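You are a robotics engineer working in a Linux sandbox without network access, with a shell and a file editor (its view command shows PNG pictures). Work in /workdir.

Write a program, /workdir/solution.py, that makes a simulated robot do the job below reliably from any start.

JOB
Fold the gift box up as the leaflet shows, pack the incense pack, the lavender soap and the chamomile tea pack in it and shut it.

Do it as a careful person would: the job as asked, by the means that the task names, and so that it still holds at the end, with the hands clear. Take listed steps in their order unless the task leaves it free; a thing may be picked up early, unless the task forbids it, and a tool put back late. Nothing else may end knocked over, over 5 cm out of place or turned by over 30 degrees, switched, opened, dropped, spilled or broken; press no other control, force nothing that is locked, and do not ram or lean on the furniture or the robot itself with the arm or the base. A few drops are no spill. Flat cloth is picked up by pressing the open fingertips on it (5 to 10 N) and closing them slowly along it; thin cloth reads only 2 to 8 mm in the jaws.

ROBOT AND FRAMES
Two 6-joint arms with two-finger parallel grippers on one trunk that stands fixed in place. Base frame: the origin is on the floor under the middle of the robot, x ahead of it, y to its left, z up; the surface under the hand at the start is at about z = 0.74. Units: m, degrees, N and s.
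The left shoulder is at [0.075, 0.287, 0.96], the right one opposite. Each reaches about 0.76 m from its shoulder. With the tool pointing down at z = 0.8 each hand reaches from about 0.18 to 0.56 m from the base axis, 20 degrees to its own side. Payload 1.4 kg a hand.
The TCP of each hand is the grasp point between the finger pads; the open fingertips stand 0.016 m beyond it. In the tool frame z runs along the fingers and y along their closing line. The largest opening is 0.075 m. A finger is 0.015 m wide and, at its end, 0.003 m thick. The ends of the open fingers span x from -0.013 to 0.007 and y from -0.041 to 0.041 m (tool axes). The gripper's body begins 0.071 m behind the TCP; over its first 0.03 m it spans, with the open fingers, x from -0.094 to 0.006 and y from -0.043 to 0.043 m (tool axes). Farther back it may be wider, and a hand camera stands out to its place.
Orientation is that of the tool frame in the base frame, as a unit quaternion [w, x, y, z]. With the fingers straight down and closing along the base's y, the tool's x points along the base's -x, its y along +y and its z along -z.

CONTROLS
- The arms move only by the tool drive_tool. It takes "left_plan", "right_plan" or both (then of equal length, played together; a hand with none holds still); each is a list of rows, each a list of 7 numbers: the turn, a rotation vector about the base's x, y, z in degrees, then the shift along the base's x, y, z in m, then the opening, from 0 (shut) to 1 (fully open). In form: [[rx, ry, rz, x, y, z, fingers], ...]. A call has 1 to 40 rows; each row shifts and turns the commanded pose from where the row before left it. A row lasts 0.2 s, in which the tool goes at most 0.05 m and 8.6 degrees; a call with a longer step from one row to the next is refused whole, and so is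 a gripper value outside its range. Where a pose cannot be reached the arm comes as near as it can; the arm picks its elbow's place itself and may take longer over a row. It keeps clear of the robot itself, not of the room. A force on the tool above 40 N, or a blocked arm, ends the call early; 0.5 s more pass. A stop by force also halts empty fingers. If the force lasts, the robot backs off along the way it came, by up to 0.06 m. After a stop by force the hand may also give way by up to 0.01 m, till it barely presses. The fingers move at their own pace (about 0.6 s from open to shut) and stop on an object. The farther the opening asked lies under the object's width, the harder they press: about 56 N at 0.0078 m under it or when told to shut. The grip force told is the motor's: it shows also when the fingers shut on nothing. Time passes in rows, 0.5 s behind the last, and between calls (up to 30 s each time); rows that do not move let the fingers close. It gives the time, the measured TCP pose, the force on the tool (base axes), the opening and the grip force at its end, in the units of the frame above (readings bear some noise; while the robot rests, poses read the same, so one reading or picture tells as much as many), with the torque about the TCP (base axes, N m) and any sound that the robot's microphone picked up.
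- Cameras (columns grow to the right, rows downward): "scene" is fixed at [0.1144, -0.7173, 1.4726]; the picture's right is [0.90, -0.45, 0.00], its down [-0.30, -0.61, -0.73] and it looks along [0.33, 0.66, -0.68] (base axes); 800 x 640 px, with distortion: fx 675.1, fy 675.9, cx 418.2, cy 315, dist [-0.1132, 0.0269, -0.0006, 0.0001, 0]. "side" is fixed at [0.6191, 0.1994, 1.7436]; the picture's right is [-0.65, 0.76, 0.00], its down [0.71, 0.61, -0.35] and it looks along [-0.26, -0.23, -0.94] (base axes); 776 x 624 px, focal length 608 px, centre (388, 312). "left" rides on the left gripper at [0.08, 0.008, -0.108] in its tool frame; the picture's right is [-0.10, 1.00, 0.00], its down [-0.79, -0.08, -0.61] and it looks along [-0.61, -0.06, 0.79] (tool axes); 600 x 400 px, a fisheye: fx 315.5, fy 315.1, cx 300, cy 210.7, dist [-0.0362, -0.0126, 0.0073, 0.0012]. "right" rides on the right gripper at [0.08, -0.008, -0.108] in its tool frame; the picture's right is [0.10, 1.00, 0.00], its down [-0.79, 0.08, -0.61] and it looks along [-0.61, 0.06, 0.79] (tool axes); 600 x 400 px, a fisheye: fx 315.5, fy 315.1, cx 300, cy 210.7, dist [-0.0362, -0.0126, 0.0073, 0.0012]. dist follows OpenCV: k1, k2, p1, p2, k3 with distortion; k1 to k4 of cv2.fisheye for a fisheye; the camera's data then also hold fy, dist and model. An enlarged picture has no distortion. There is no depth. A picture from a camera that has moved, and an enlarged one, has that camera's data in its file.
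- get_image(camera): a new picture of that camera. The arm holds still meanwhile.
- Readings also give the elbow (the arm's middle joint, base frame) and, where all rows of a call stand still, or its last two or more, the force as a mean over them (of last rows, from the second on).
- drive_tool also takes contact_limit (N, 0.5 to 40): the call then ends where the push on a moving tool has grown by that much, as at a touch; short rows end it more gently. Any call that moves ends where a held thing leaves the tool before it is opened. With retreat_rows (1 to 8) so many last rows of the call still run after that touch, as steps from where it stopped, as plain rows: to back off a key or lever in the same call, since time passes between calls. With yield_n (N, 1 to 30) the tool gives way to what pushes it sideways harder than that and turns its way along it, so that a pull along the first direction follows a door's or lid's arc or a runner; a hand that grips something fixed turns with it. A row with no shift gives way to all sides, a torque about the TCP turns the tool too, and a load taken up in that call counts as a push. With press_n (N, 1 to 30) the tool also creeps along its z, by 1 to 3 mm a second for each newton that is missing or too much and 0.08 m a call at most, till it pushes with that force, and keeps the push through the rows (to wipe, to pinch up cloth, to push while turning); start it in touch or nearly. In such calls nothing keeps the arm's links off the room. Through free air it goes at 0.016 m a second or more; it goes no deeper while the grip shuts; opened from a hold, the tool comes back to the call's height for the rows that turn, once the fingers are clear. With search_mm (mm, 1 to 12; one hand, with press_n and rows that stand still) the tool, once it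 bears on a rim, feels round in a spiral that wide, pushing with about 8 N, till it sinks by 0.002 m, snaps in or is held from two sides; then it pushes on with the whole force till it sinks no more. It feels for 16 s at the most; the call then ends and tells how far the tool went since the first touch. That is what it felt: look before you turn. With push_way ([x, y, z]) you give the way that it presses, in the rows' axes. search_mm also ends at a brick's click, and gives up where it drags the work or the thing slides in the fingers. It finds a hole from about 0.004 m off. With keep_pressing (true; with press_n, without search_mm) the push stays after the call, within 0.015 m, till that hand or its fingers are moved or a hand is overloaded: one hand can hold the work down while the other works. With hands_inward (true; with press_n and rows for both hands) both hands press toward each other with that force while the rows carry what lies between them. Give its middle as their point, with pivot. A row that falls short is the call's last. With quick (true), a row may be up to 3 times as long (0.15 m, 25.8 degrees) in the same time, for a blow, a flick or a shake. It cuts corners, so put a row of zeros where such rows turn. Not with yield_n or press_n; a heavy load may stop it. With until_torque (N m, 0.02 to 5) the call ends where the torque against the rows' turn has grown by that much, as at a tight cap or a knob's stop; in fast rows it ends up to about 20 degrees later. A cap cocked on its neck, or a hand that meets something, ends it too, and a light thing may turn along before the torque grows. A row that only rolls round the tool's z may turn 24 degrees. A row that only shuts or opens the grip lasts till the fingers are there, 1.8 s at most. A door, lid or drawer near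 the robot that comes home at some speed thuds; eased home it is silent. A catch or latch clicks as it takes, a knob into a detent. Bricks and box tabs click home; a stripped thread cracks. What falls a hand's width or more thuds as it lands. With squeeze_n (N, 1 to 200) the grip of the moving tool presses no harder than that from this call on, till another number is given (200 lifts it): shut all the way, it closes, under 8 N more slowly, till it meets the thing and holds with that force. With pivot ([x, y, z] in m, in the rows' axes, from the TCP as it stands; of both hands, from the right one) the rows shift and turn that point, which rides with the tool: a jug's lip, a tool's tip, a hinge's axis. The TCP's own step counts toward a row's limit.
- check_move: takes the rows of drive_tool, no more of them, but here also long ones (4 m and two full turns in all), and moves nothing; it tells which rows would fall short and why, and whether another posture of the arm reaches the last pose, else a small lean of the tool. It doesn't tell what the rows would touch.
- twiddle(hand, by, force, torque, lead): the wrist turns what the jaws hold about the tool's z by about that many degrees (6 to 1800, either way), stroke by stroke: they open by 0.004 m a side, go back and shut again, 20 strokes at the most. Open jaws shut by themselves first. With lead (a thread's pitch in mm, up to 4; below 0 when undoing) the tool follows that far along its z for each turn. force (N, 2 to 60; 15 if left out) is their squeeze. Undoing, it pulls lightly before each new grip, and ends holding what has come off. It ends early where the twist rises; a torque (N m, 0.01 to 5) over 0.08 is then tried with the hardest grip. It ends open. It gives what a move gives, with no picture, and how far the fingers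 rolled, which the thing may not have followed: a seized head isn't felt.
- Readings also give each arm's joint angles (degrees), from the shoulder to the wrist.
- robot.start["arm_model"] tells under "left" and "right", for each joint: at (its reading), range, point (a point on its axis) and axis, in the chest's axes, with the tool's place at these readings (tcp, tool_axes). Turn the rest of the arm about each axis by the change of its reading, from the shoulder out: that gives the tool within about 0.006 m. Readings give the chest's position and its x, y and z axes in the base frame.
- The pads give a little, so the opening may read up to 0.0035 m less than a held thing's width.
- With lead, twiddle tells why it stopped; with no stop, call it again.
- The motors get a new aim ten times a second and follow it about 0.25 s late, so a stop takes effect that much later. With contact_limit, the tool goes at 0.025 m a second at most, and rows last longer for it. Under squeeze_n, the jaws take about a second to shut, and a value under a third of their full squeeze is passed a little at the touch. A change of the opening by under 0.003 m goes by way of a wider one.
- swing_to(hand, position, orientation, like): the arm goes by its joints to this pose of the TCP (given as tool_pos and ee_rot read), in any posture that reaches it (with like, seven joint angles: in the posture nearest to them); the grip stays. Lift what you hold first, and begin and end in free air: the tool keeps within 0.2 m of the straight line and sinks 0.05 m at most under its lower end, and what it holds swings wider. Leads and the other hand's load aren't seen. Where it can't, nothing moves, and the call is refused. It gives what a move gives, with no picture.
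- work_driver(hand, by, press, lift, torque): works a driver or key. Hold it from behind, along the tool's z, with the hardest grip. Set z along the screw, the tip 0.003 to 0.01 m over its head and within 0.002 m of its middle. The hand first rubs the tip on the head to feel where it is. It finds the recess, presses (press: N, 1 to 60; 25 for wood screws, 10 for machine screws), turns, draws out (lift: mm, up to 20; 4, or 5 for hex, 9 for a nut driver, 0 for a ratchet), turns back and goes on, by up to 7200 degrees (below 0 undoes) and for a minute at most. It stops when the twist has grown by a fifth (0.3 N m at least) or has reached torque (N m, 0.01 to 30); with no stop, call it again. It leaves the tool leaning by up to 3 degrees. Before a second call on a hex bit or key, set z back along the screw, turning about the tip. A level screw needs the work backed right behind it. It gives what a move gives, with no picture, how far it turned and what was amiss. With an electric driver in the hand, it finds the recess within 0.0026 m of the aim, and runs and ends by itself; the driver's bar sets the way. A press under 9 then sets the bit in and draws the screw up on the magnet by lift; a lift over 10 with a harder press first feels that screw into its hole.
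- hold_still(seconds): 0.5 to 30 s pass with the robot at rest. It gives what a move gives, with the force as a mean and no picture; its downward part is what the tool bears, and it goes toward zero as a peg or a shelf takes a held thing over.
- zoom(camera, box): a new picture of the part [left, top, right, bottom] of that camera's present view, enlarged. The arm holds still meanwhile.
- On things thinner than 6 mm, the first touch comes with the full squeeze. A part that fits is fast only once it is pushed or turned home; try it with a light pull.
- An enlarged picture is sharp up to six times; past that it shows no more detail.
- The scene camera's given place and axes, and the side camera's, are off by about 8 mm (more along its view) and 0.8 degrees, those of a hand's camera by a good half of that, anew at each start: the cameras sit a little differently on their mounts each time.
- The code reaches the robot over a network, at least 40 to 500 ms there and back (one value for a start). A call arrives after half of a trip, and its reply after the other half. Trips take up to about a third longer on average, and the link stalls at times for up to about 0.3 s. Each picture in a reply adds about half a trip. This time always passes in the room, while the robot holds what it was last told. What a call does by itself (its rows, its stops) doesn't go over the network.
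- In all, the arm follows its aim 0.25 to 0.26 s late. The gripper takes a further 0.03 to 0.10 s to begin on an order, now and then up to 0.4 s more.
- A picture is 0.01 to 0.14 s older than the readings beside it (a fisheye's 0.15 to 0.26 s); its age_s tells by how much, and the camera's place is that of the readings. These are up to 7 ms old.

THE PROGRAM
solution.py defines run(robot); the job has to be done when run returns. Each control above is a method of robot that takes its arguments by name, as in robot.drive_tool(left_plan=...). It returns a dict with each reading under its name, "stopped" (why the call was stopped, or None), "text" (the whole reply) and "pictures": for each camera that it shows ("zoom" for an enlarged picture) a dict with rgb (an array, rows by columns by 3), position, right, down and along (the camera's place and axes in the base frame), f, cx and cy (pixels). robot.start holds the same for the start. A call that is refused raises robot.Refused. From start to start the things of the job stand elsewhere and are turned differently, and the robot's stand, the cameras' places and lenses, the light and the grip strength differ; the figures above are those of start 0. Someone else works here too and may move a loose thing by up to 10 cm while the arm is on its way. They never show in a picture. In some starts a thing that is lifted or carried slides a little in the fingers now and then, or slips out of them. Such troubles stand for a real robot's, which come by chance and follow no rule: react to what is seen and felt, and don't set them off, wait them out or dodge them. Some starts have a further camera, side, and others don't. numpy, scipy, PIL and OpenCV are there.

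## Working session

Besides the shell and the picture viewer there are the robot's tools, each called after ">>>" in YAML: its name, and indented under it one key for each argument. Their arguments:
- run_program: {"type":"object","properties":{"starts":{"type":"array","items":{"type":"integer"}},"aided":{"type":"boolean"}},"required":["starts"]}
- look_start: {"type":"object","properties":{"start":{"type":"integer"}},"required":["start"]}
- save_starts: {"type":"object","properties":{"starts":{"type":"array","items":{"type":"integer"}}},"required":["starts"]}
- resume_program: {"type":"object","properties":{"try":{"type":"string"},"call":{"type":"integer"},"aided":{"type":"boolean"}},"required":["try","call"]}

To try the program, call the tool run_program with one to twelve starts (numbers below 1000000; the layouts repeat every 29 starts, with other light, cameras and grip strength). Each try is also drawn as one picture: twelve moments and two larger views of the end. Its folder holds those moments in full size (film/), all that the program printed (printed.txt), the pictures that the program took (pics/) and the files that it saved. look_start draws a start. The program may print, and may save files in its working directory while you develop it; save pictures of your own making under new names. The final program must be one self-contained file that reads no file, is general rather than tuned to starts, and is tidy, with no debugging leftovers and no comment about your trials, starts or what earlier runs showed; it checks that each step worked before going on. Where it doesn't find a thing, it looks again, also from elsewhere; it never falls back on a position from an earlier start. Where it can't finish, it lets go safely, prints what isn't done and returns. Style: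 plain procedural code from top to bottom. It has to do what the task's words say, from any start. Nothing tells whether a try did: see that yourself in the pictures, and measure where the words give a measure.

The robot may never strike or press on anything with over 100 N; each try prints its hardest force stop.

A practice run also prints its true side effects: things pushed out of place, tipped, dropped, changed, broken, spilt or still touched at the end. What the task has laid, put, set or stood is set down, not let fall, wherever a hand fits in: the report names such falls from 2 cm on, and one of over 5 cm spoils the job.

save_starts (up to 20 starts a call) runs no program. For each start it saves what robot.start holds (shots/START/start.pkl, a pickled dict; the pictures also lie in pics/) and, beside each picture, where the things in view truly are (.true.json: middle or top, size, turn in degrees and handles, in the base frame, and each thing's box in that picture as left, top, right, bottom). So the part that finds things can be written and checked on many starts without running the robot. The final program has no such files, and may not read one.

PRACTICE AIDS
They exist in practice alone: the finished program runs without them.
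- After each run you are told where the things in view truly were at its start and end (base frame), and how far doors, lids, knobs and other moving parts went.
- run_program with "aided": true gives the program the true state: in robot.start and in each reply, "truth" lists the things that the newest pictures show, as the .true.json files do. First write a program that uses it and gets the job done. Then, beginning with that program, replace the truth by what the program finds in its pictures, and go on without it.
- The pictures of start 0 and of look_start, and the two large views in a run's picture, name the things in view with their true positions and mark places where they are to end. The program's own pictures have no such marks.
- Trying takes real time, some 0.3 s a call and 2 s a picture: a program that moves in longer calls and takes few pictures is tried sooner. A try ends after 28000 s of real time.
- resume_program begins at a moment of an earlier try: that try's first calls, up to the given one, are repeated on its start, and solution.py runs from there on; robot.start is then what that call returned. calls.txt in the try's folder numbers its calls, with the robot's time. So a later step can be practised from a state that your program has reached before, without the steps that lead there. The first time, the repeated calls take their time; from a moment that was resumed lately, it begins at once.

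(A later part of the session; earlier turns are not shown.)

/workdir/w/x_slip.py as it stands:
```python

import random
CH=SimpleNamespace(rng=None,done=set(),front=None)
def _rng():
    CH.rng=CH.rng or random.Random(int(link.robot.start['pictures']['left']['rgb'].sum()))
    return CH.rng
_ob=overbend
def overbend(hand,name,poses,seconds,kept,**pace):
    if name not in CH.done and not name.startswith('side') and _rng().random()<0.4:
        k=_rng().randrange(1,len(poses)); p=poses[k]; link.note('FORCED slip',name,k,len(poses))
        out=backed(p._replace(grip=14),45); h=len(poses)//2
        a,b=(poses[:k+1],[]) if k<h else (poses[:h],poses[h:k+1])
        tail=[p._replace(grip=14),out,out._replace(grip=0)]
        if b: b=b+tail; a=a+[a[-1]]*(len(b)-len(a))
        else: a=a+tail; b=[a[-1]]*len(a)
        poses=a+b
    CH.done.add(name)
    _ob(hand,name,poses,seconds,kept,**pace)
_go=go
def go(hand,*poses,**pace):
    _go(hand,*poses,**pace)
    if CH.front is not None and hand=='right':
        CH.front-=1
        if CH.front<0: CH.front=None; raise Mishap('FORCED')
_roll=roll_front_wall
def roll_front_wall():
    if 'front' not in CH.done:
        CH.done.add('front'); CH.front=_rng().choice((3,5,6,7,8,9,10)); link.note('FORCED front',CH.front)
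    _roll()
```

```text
truly, at the end (base frame, m): gift box middle [0.491, -0.129, 0.742], turned 68.0 degrees; incense pack middle [0.342, -0.437, 0.75], turned -25.0 degrees; gift box inside top [0.49, -0.128, 0.743], turned 68.0 degrees; lavender soap middle [0.433, 0.37, 0.75], turned 11.0 degrees; chamomile tea pack middle [0.583, 0.311, 0.75], turned 1.0 degrees; gift box left back ear middle [0.392, -0.159, 0.766], turned to 85.1 degrees (shut 90.0, open 0.0); gift box left side middle [0.456, -0.214, 0.766], turned to 88.2 degrees (shut 90.0, open 0.0); gift box left lid wing middle [0.258, -0.147, 0.742], turned to 1.1 degrees (shut 90.0, open 0.0); gift box left front ear middle [0.541, -0.217, 0.766], turned to 88.2 degrees (shut 90.0, open 0.0); gift box back wall middle [0.394, -0.089, 0.742], turned to -0.1 degrees (shut 90.0, open 0.0); gift box lid middle [0.301, -0.051, 0.741], turned to 0.1 degrees (shut 90.0, open 0.0); gift box right lid wing middle [0.338, 0.048, 0.742], turned to 0.6 degrees (shut 90.0, open 0.0); gift box right back ear middle [0.429, -0.022, 0.767], turned to 40.9 degrees (shut 90.0, open 0.0); gift box lid flap middle [0.212, -0.014, 0.742], turned to 0.2 degrees (shut 90.0, open 0.0); gift box front wall middle [0.589, -0.169, 0.742], turned to 0.4 degrees (shut 90.0, open 0.0); gift box right side middle [0.527, -0.043, 0.766], turned to 86.1 degrees (shut 90.0, open 0.0)
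truly, parts that move: gift box left front ear turns from 90 (shut) to 0 (open) degrees: -0 at the start, -28 to 150.8 on the way, 88.2 at the end; gift box front wall turns from 90 (shut) to 0 (open) degrees: -0 at the start, -2.7 to 1 on the way, 0.4 at the end; gift box left side turns from 90 (shut) to 0 (open) degrees: 0 at the start, 0 to 148.3 on the way, 88.2 at the end; gift box wall top turns from 90 (shut) to 0 (open) degrees: -0 at the start, -0.2 to 0.3 on the way, -0.1 at the end; gift box inner wall turns from 90 (shut) to 0 (open) degrees: 0 at the start, 0 to 0.1 on the way, 0.1 at the end; gift box lid flap turns from 90 (shut) to 0 (open) degrees: 0 at the start, 0 to 0.2 on the way, 0.2 at the end; gift box left lid wing turns from 90 (shut) to 0 (open) degrees: 0 at the start, 0 to 1.4 on the way, 1.1 at the end; gift box lid turns from 90 (shut) to 0 (open) degrees: 0 at the start, -0.6 to 0.6 on the way, 0.1 at the end
fold the ears in: the panel ear- slid out of the fingers
fold and lock the front wall: the box is not as it was thought to be
fold and lock the front wall: the arm cannot follow its path
fold and lock the front wall: the arm cannot follow its path
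fold and lock the front wall: the arm cannot follow its path
Not done: fold and lock the front wall; raise the back wall; fold the near wing; fold the far wing; fold the flap; set the box down for packing; pack the incense pack; pack the lavender soap; pack the chamomile tea pack; shut the lid

start 68: the program ran to its end; ended at 626 s after 348 calls; force stops 0; side effects: none; picture: runs/073_start68/film.png
truly, at the start (base frame, m): gift box middle [0.324, -0.172, 0.741], turned -29.0 degrees; incense pack middle [0.411, -0.492, 0.75], turned -139.0 degrees; gift box inside top [0.325, -0.171, 0.743], turned -29.0 degrees; lavender soap middle [0.524, 0.14, 0.75], turned -47.0 degrees; chamomile tea pack middle [0.401, 0.219, 0.75], turned 104.0 degrees; gift box left back ear middle [0.275, -0.024, 0.741], turned to 0.0 degrees (shut 90.0, open 0.0); gift box left lid wing middle [0.335, 0.062, 0.741], turned to 0.0 degrees (shut 90.0, open 0.0); gift box front wall middle [0.272, -0.264, 0.741], turned to -0.0 degrees (shut 90.0, open 0.0); gift box back wall middle [0.376, -0.08, 0.741], turned to -0.0 degrees (shut 90.0, open 0.0); gift box lid middle [0.425, 0.008, 0.741], turned to 0.0 degrees (shut 90.0, open 0.0); gift box left side middle [0.223, -0.115, 0.741], turned to 0.0 degrees (shut 90.0, open 0.0); gift box right side middle [0.425, -0.229, 0.741], turned to 0.0 degrees (shut 90.0, open 0.0); gift box wall top middle [0.259, -0.288, 0.741], turned to -0.0 degrees (shut 90.0, open 0.0); gift box right front ear middle [0.372, -0.322, 0.741], turned to -0.0 degrees (shut 90.0, open 0.0); gift box inner wall middle [0.246, -0.312, 0.741], turned to 0.0 degrees (shut 90.0, open 0.0); gift box left front ear middle [0.171,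 -0.209, 0.741], turned to -0.0 degrees (shut 90.0, open 0.0)
truly, at the end (base frame, m): gift box middle [0.384, -0.105, 0.742], turned 12.0 degrees; incense pack middle [0.411, -0.492, 0.75], turned -139.0 degrees; gift box inside top [0.384, -0.103, 0.743], turned 12.0 degrees; lavender soap middle [0.516, 0.309, 0.75], turned 8.0 degrees; chamomile tea pack middle [0.404, 0.369, 0.75], turned -167.0 degrees; gift box left front ear middle [0.311, -0.23, 0.766], turned to -13.3 degrees (shut 90.0, open 0.0); gift box inner wall middle [0.419, -0.261, 0.742], turned to 0.6 degrees (shut 90.0, open 0.0); gift box lid flap middle [0.32, 0.19, 0.742], turned to 0.1 degrees (shut 90.0, open 0.0); gift box wall top middle [0.413, -0.235, 0.742], turned to 0.3 degrees (shut 90.0, open 0.0); gift box front wall middle [0.407, -0.208, 0.742], turned to -0.6 degrees (shut 90.0, open 0.0); gift box left side middle [0.294, -0.125, 0.766], turned to 88.0 degrees (shut 90.0, open 0.0); gift box right front ear middle [0.486, -0.19, 0.766], turned to 22.0 degrees (shut 90.0, open 0.0); gift box lid middle [0.34, 0.097, 0.741], turned to 0.0 degrees (shut 90.0, open 0.0); gift box right lid wing middle [0.443, 0.122, 0.742], turned to 0.6 degrees (shut 90.0, open 0.0); gift box left lid wing middle [0.237, 0.077, 0.742], turned to 0.9 degrees (shut 90.0, open 0.0); gift box right side middle [0.474, -0.085, 0.766], turned to 88.3 degrees (shut 90.0, open 0.0)
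truly, parts that move: gift box left back ear turns from 90 (shut) to 0 (open) degrees: 0 at the start, -29.2 to 1.3 on the way, -13.6 at the end; gift box left lid wing turns from 90 (shut) to 0 (open) degrees: 0 at the start, 0 to 1 on the way, 0.9 at the end; gift box front wall turns from 90 (shut) to 0 (open) degrees: -0 at the start, -1.9 to 0.6 on the way, -0.6 at the end; gift box back wall turns from 90 (shut) to 0 (open) degrees: -0 at the start, -1.8 to 4.2 on the way, 0.1 at the end; gift box lid turns from 90 (shut) to 0 (open) degrees: 0 at the start, -0.2 to 1.4 on the way, 0 at the end; gift box left side turns from 90 (shut) to 0 (open) degrees: 0 at the start, 0 to 148.4 on the way, 88 at the end; gift box right side turns from 90 (shut) to 0 (open) degrees: 0 at the start, 0 to 148.3 on the way, 88.3 at the end; gift box wall top turns from 90 (shut) to 0 (open) degrees: -0 at the start, -0 to 0.7 on the way, 0.3 at the end
fold the ears in: the panel ear+ slid out of the fingers
fold the ears in: the fingers missed the panel ear+
fold the ears in: the fingers missed the panel ear+
fold the ears in: the fingers missed the panel ear+
Not done: fold the ears in; fold and lock the front wall; raise the back wall; fold the near wing; fold the far wing; fold the flap; set the box down for packing; pack the incense pack; pack the lavender soap; pack the chamomile tea pack; shut the lid

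start 69: the program ran to its end; ended at 1380 s after 695 calls; force stops 0; side effects: none; picture: runs/073_start69/film.png
truly, at the start (base frame, m): gift box middle [0.332, -0.084, 0.741], turned 17.0 degrees; incense pack middle [0.399, -0.343, 0.75], turned 145.0 degrees; gift box inside top [0.332, -0.083, 0.743], turned 17.0 degrees; lavender soap middle [0.586, 0.015, 0.75], turned 48.0 degrees; chamomile tea pack middle [0.542, 0.39, 0.75], turned 51.0 degrees; gift box front wall middle [0.363, -0.186, 0.741], turned to -0.0 degrees (shut 90.0, open 0.0); gift box wall top middle [0.371, -0.212, 0.741], turned to -0.0 degrees (shut 90.0, open 0.0); gift box inner wall middle [0.378, -0.238, 0.741], turned to 0.0 degrees (shut 90.0, open 0.0); gift box left front ear middle [0.253, -0.22, 0.741], turned to -0.0 degrees (shut 90.0, open 0.0); gift box right front ear middle [0.474, -0.154, 0.741], turned to -0.0 degrees (shut 90.0, open 0.0); gift box left side middle [0.222, -0.118, 0.741], turned to 0.0 degrees (shut 90.0, open 0.0); gift box lid middle [0.273, 0.113, 0.741], turned to 0.0 degrees (shut 90.0, open 0.0); gift box back wall middle [0.302, 0.017, 0.741], turned to -0.0 degrees (shut 90.0, open 0.0); gift box right side middle [0.443, -0.051, 0.741], turned to 0.0 degrees (shut 90.0, open 0.0); gift box left lid wing middle [0.171, 0.086, 0.741], turned to 0.0 degrees (shut 90.0, open 0.0); gift box left back ear middle [0.192, -0.017, 0.741], turned to 0.0 degrees (shut 90.0, open 0.0)
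truly, at the end (base frame, m): gift box middle [0.381, -0.051, 0.741], turned 10.0 degrees; incense pack middle [0.367, -0.001, 0.753], turned -170.0 degrees; gift box inside top [0.381, -0.049, 0.743], turned 10.0 degrees; lavender soap middle [0.422, -0.059, 0.753], turned 100.0 degrees; chamomile tea pack middle [0.347, -0.07, 0.753], turned -81.0 degrees; gift box left front ear middle [0.333, -0.139, 0.766], turned to 89.6 degrees (shut 90.0, open 0.0); gift box wall top middle [0.395, -0.128, 0.79], turned to 80.6 degrees (shut 90.0, open 0.0); gift box front wall middle [0.395, -0.131, 0.766], turned to 89.5 degrees (shut 90.0, open 0.0); gift box inner wall middle [0.394, -0.124, 0.767], turned to 98.4 degrees (shut 90.0, open 0.0); gift box lid flap middle [0.393, -0.12, 0.765], turned to 85.3 degrees (shut 90.0, open 0.0); gift box left side middle [0.291, -0.067, 0.766], turned to 89.6 degrees (shut 90.0, open 0.0); gift box left lid wing middle [0.294, -0.062, 0.768], turned to 87.8 degrees (shut 90.0, open 0.0); gift box right front ear middle [0.456, -0.117, 0.766], turned to 89.6 degrees (shut 90.0, open 0.0); gift box lid middle [0.38, -0.044, 0.787], turned to 94.5 degrees (shut 90.0, open 0.0); gift box back wall middle [0.366, 0.03, 0.766], turned to 87.5 degrees (shut 90.0, open 0.0); gift box left back ear middle [0.304, 0.015, 0.766], turned to 89.4 degrees (shut 90.0, open 0.0)
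truly, parts that move: gift box front wall turns from 90 (shut) to 0 (open) degrees: -0 at the start, -5.1 to 90.6 on the way, 89.5 at the end; gift box wall top turns from 90 (shut) to 0 (open) degrees: -0 at the start, -0.2 to 98.7 on the way, 80.6 at the end; gift box inner wall turns from 90 (shut) to 0 (open) degrees: 0 at the start, 0 to 109.5 on the way, 98.4 at the end; gift box left front ear turns from 90 (shut) to 0 (open) degrees: -0 at the start, -21.6 to 148.2 on the way, 89.6 at the end; gift box right front ear turns from 90 (shut) to 0 (open) degrees: -0 at the start, -41.6 to 148.8 on the way, 89.6 at the end; gift box left side turns from 90 (shut) to 0 (open) degrees: 0 at the start, 0 to 145.5 on the way, 89.6 at the end; gift box lid turns from 90 (shut) to 0 (open) degrees: 0 at the start, -0.9 to 94.5 on the way, 94.5 at the end; gift box back wall turns from 90 (shut) to 0 (open) degrees: -0 at the start, -1.7 to 90.5 on the way, 87.5 at the end
fold the ears in: the panel rear- slid out of the fingers
fold the ears in: the panel rear+ slid out of the fingers
fold and lock the front wall: FORCED
The gift box is folded, packed and shut.

start 70: the program ran to its end; ended at 1757 s after 783 calls; force stops 0; side effects: none; picture: runs/073_start70/film.png
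truly, at the start (base frame, m): gift box middle [0.454, -0.124, 0.741], turned 23.0 degrees; incense pack middle [0.463, -0.372, 0.75], turned -160.0 degrees; gift box inside top [0.453, -0.122, 0.743], turned 23.0 degrees; lavender soap middle [0.352, 0.222, 0.75], turned -178.0 degrees; chamomile tea pack middle [0.461, 0.258, 0.75], turned -82.0 degrees; gift box lid middle [0.373, 0.066, 0.741], turned to 0.0 degrees (shut 90.0, open 0.0); gift box lid flap middle [0.336, 0.155, 0.741], turned to 0.0 degrees (shut 90.0, open 0.0); gift box left lid wing middle [0.275, 0.028, 0.741], turned to 0.0 degrees (shut 90.0, open 0.0); gift box right lid wing middle [0.469, 0.11, 0.741], turned to 0.0 degrees (shut 90.0, open 0.0); gift box back wall middle [0.412, -0.026, 0.741], turned to -0.0 degrees (shut 90.0, open 0.0); gift box left back ear middle [0.306, -0.072, 0.741], turned to 0.0 degrees (shut 90.0, open 0.0); gift box left side middle [0.347, -0.169, 0.741], turned to 0.0 degrees (shut 90.0, open 0.0); gift box right back ear middle [0.519, 0.018, 0.741], turned to 0.0 degrees (shut 90.0, open 0.0); gift box left front ear middle [0.389, -0.268, 0.741], turned to -0.0 degrees (shut 90.0, open 0.0); gift box front wall middle [0.495, -0.221, 0.741], turned to -0.0 degrees (shut 90.0, open 0.0); gift box wall top middle [0.505, -0.246, 0.741], turned to -0.0 degrees (shut 90.0, open 0.0)
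truly, at the end (base frame, m): gift box middle [0.379, -0.048, 0.741], turned 12.0 degrees; incense pack middle [0.368, 0.004, 0.753], turned -167.0 degrees; gift box inside top [0.379, -0.046, 0.743], turned 12.0 degrees; lavender soap middle [0.418, -0.054, 0.753], turned 103.0 degrees; chamomile tea pack middle [0.347, -0.071, 0.753], turned -77.0 degrees; gift box left front ear middle [0.335, -0.138, 0.766], turned to 89.6 degrees (shut 90.0, open 0.0); gift box wall top middle [0.396, -0.125, 0.79], turned to 79.8 degrees (shut 90.0, open 0.0); gift box front wall middle [0.397, -0.128, 0.766], turned to 89.5 degrees (shut 90.0, open 0.0); gift box inner wall middle [0.395, -0.121, 0.767], turned to 99.2 degrees (shut 90.0, open 0.0); gift box lid flap middle [0.394, -0.117, 0.763], turned to 85.5 degrees (shut 90.0, open 0.0); gift box left side middle [0.29, -0.068, 0.766], turned to 89.6 degrees (shut 90.0, open 0.0); gift box left lid wing middle [0.293, -0.063, 0.768], turned to 89.5 degrees (shut 90.0, open 0.0); gift box right front ear middle [0.457, -0.111, 0.766], turned to 89.6 degrees (shut 90.0, open 0.0); gift box lid middle [0.378, -0.042, 0.786], turned to 94.4 degrees (shut 90.0, open 0.0); gift box back wall middle [0.362, 0.032, 0.766], turned to 88.0 degrees (shut 90.0, open 0.0); gift box left back ear middle [0.299, 0.014, 0.766], turned to 90.0 degrees (shut 90.0, open 0.0)
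truly, parts that move: gift box lid turns from 90 (shut) to 0 (open) degrees: 0 at the start, -0.8 to 94.4 on the way, 94.4 at the end; gift box lid flap turns from 90 (shut) to 0 (open) degrees: 0 at the start, -18.7 to 120.9 on the way, 85.5 at the end; gift box left lid wing turns from 90 (shut) to 0 (open) degrees: 0 at the start, 0 to 153.7 on the way, 89.5 at the end; gift box right lid wing turns from 90 (shut) to 0 (open) degrees: 0 at the start, -0.9 to 154.4 on the way, 87.9 at the end; gift box back wall turns from 90 (shut) to 0 (open) degrees: -0 at the start, -2.5 to 90.5 on the way, 88 at the end; gift box left back ear turns from 90 (shut) to 0 (open) degrees: 0 at the start, -30.1 to 149.3 on the way, 90 at the end; gift box left side turns from 90 (shut) to 0 (open) degrees: 0 at the start, 0 to 148.6 on the way, 89.6 at the end; gift box right back ear turns from 90 (shut) to 0 (open) degrees: 0 at the start, -27.7 to 146.1 on the way, 89.4 at the end
fold the ears in: the panel ear+ slid out of the fingers
fold the ears in: the panel rear- slid out of the fingers
fold the ears in: the panel rear+ slid out of the fingers
fold and lock the front wall: FORCED
fold the near wing: the panel wing- slid out of the fingers
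fold the far wing: the panel wing+ slid out of the fingers
The gift box is folded, packed and shut.

start 75: the program ran to its end; ended at 1600 s after 700 calls; force stops 0; side effects: none; picture: runs/073_start75/film.png
truly, at the start (base frame, m): gift box middle [0.437, -0.092, 0.741], turned 13.0 degrees; incense pack middle [0.551, -0.36, 0.75], turned 59.0 degrees; gift box inside top [0.437, -0.091, 0.743], turned 13.0 degrees; lavender soap middle [0.644, 0.256, 0.75], turned 103.0 degrees; chamomile tea pack middle [0.477, 0.294, 0.75], turned 168.0 degrees; gift box left lid wing middle [0.287, 0.087, 0.741], turned to 0.0 degrees (shut 90.0, open 0.0); gift box left side middle [0.325, -0.119, 0.741], turned to 0.0 degrees (shut 90.0, open 0.0); gift box left front ear middle [0.35, -0.223, 0.741], turned to -0.0 degrees (shut 90.0, open 0.0); gift box lid middle [0.39, 0.108, 0.741], turned to 0.0 degrees (shut 90.0, open 0.0); gift box lid flap middle [0.368, 0.202, 0.741], turned to 0.0 degrees (shut 90.0, open 0.0); gift box front wall middle [0.462, -0.195, 0.741], turned to -0.0 degrees (shut 90.0, open 0.0); gift box wall top middle [0.468, -0.222, 0.741], turned to -0.0 degrees (shut 90.0, open 0.0); gift box left back ear middle [0.301, -0.016, 0.741], turned to 0.0 degrees (shut 90.0, open 0.0); gift box inner wall middle [0.474, -0.248, 0.741], turned to 0.0 degrees (shut 90.0, open 0.0); gift box back wall middle [0.413, 0.011, 0.741], turned to -0.0 degrees (shut 90.0, open 0.0); gift box right lid wing middle [0.492, 0.136, 0.741], turned to 0.0 degrees (shut 90.0, open 0.0)
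truly, at the end (base frame, m): gift box middle [0.388, -0.044, 0.741], turned 7.0 degrees; incense pack middle [0.381, 0.01, 0.753], turned 7.0 degrees; gift box inside top [0.388, -0.042, 0.743], turned 7.0 degrees; lavender soap middle [0.429, -0.046, 0.753], turned 97.0 degrees; chamomile tea pack middle [0.353, -0.062, 0.753], turned 97.0 degrees; gift box left front ear middle [0.336, -0.129, 0.766], turned to 89.6 degrees (shut 90.0, open 0.0); gift box wall top middle [0.398, -0.122, 0.79], turned to 80.0 degrees (shut 90.0, open 0.0); gift box front wall middle [0.398, -0.125, 0.766], turned to 89.5 degrees (shut 90.0, open 0.0); gift box inner wall middle [0.397, -0.118, 0.767], turned to 99.1 degrees (shut 90.0, open 0.0); gift box lid flap middle [0.397, -0.113, 0.763], turned to 84.7 degrees (shut 90.0, open 0.0); gift box right front ear middle [0.459, -0.114, 0.765], turned to 89.6 degrees (shut 90.0, open 0.0); gift box left side middle [0.297, -0.055, 0.766], turned to 89.7 degrees (shut 90.0, open 0.0); gift box left lid wing middle [0.3, -0.05, 0.768], turned to 87.8 degrees (shut 90.0, open 0.0); gift box lid middle [0.387, -0.037, 0.786], turned to 95.0 degrees (shut 90.0, open 0.0); gift box back wall middle [0.378, 0.038, 0.766], turned to 87.5 degrees (shut 90.0, open 0.0); gift box left back ear middle [0.314, 0.026, 0.766], turned to 89.4 degrees (shut 90.0, open 0.0)
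truly, parts that move: gift box left lid wing turns from 90 (shut) to 0 (open) degrees: 0 at the start, -0.5 to 149.6 on the way, 87.8 at the end; gift box left side turns from 90 (shut) to 0 (open) degrees: 0 at the start, 0 to 144.2 on the way, 89.7 at the end; gift box left front ear turns from 90 (shut) to 0 (open) degrees: -0 at the start, -18.1 to 147.9 on the way, 89.6 at the end; gift box lid turns from 90 (shut) to 0 (open) degrees: 0 at the start, -1.2 to 95 on the way, 95 at the end; gift box lid flap turns from 90 (shut) to 0 (open) degrees: 0 at the start, -17.5 to 97.4 on the way, 84.7 at the end; gift box front wall turns from 90 (shut) to 0 (open) degrees: -0 at the start, -2.1 to 91.1 on the way, 89.5 at the end; gift box wall top turns from 90 (shut) to 0 (open) degrees: -0 at the start, -0.2 to 97.6 on the way, 80 at the end; gift box left back ear turns from 90 (shut) to 0 (open) degrees: 0 at the start, -18.4 to 149.4 on the way, 89.4 at the end
clear the lavender soap out of the way: this hand does not reach it
fold the ears in: the panel ear- slid out of the fingers
fold and lock the front wall: FORCED
fold the near wing: the panel wing- slid out of the fingers
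The gift box is folded, packed and shut.
```

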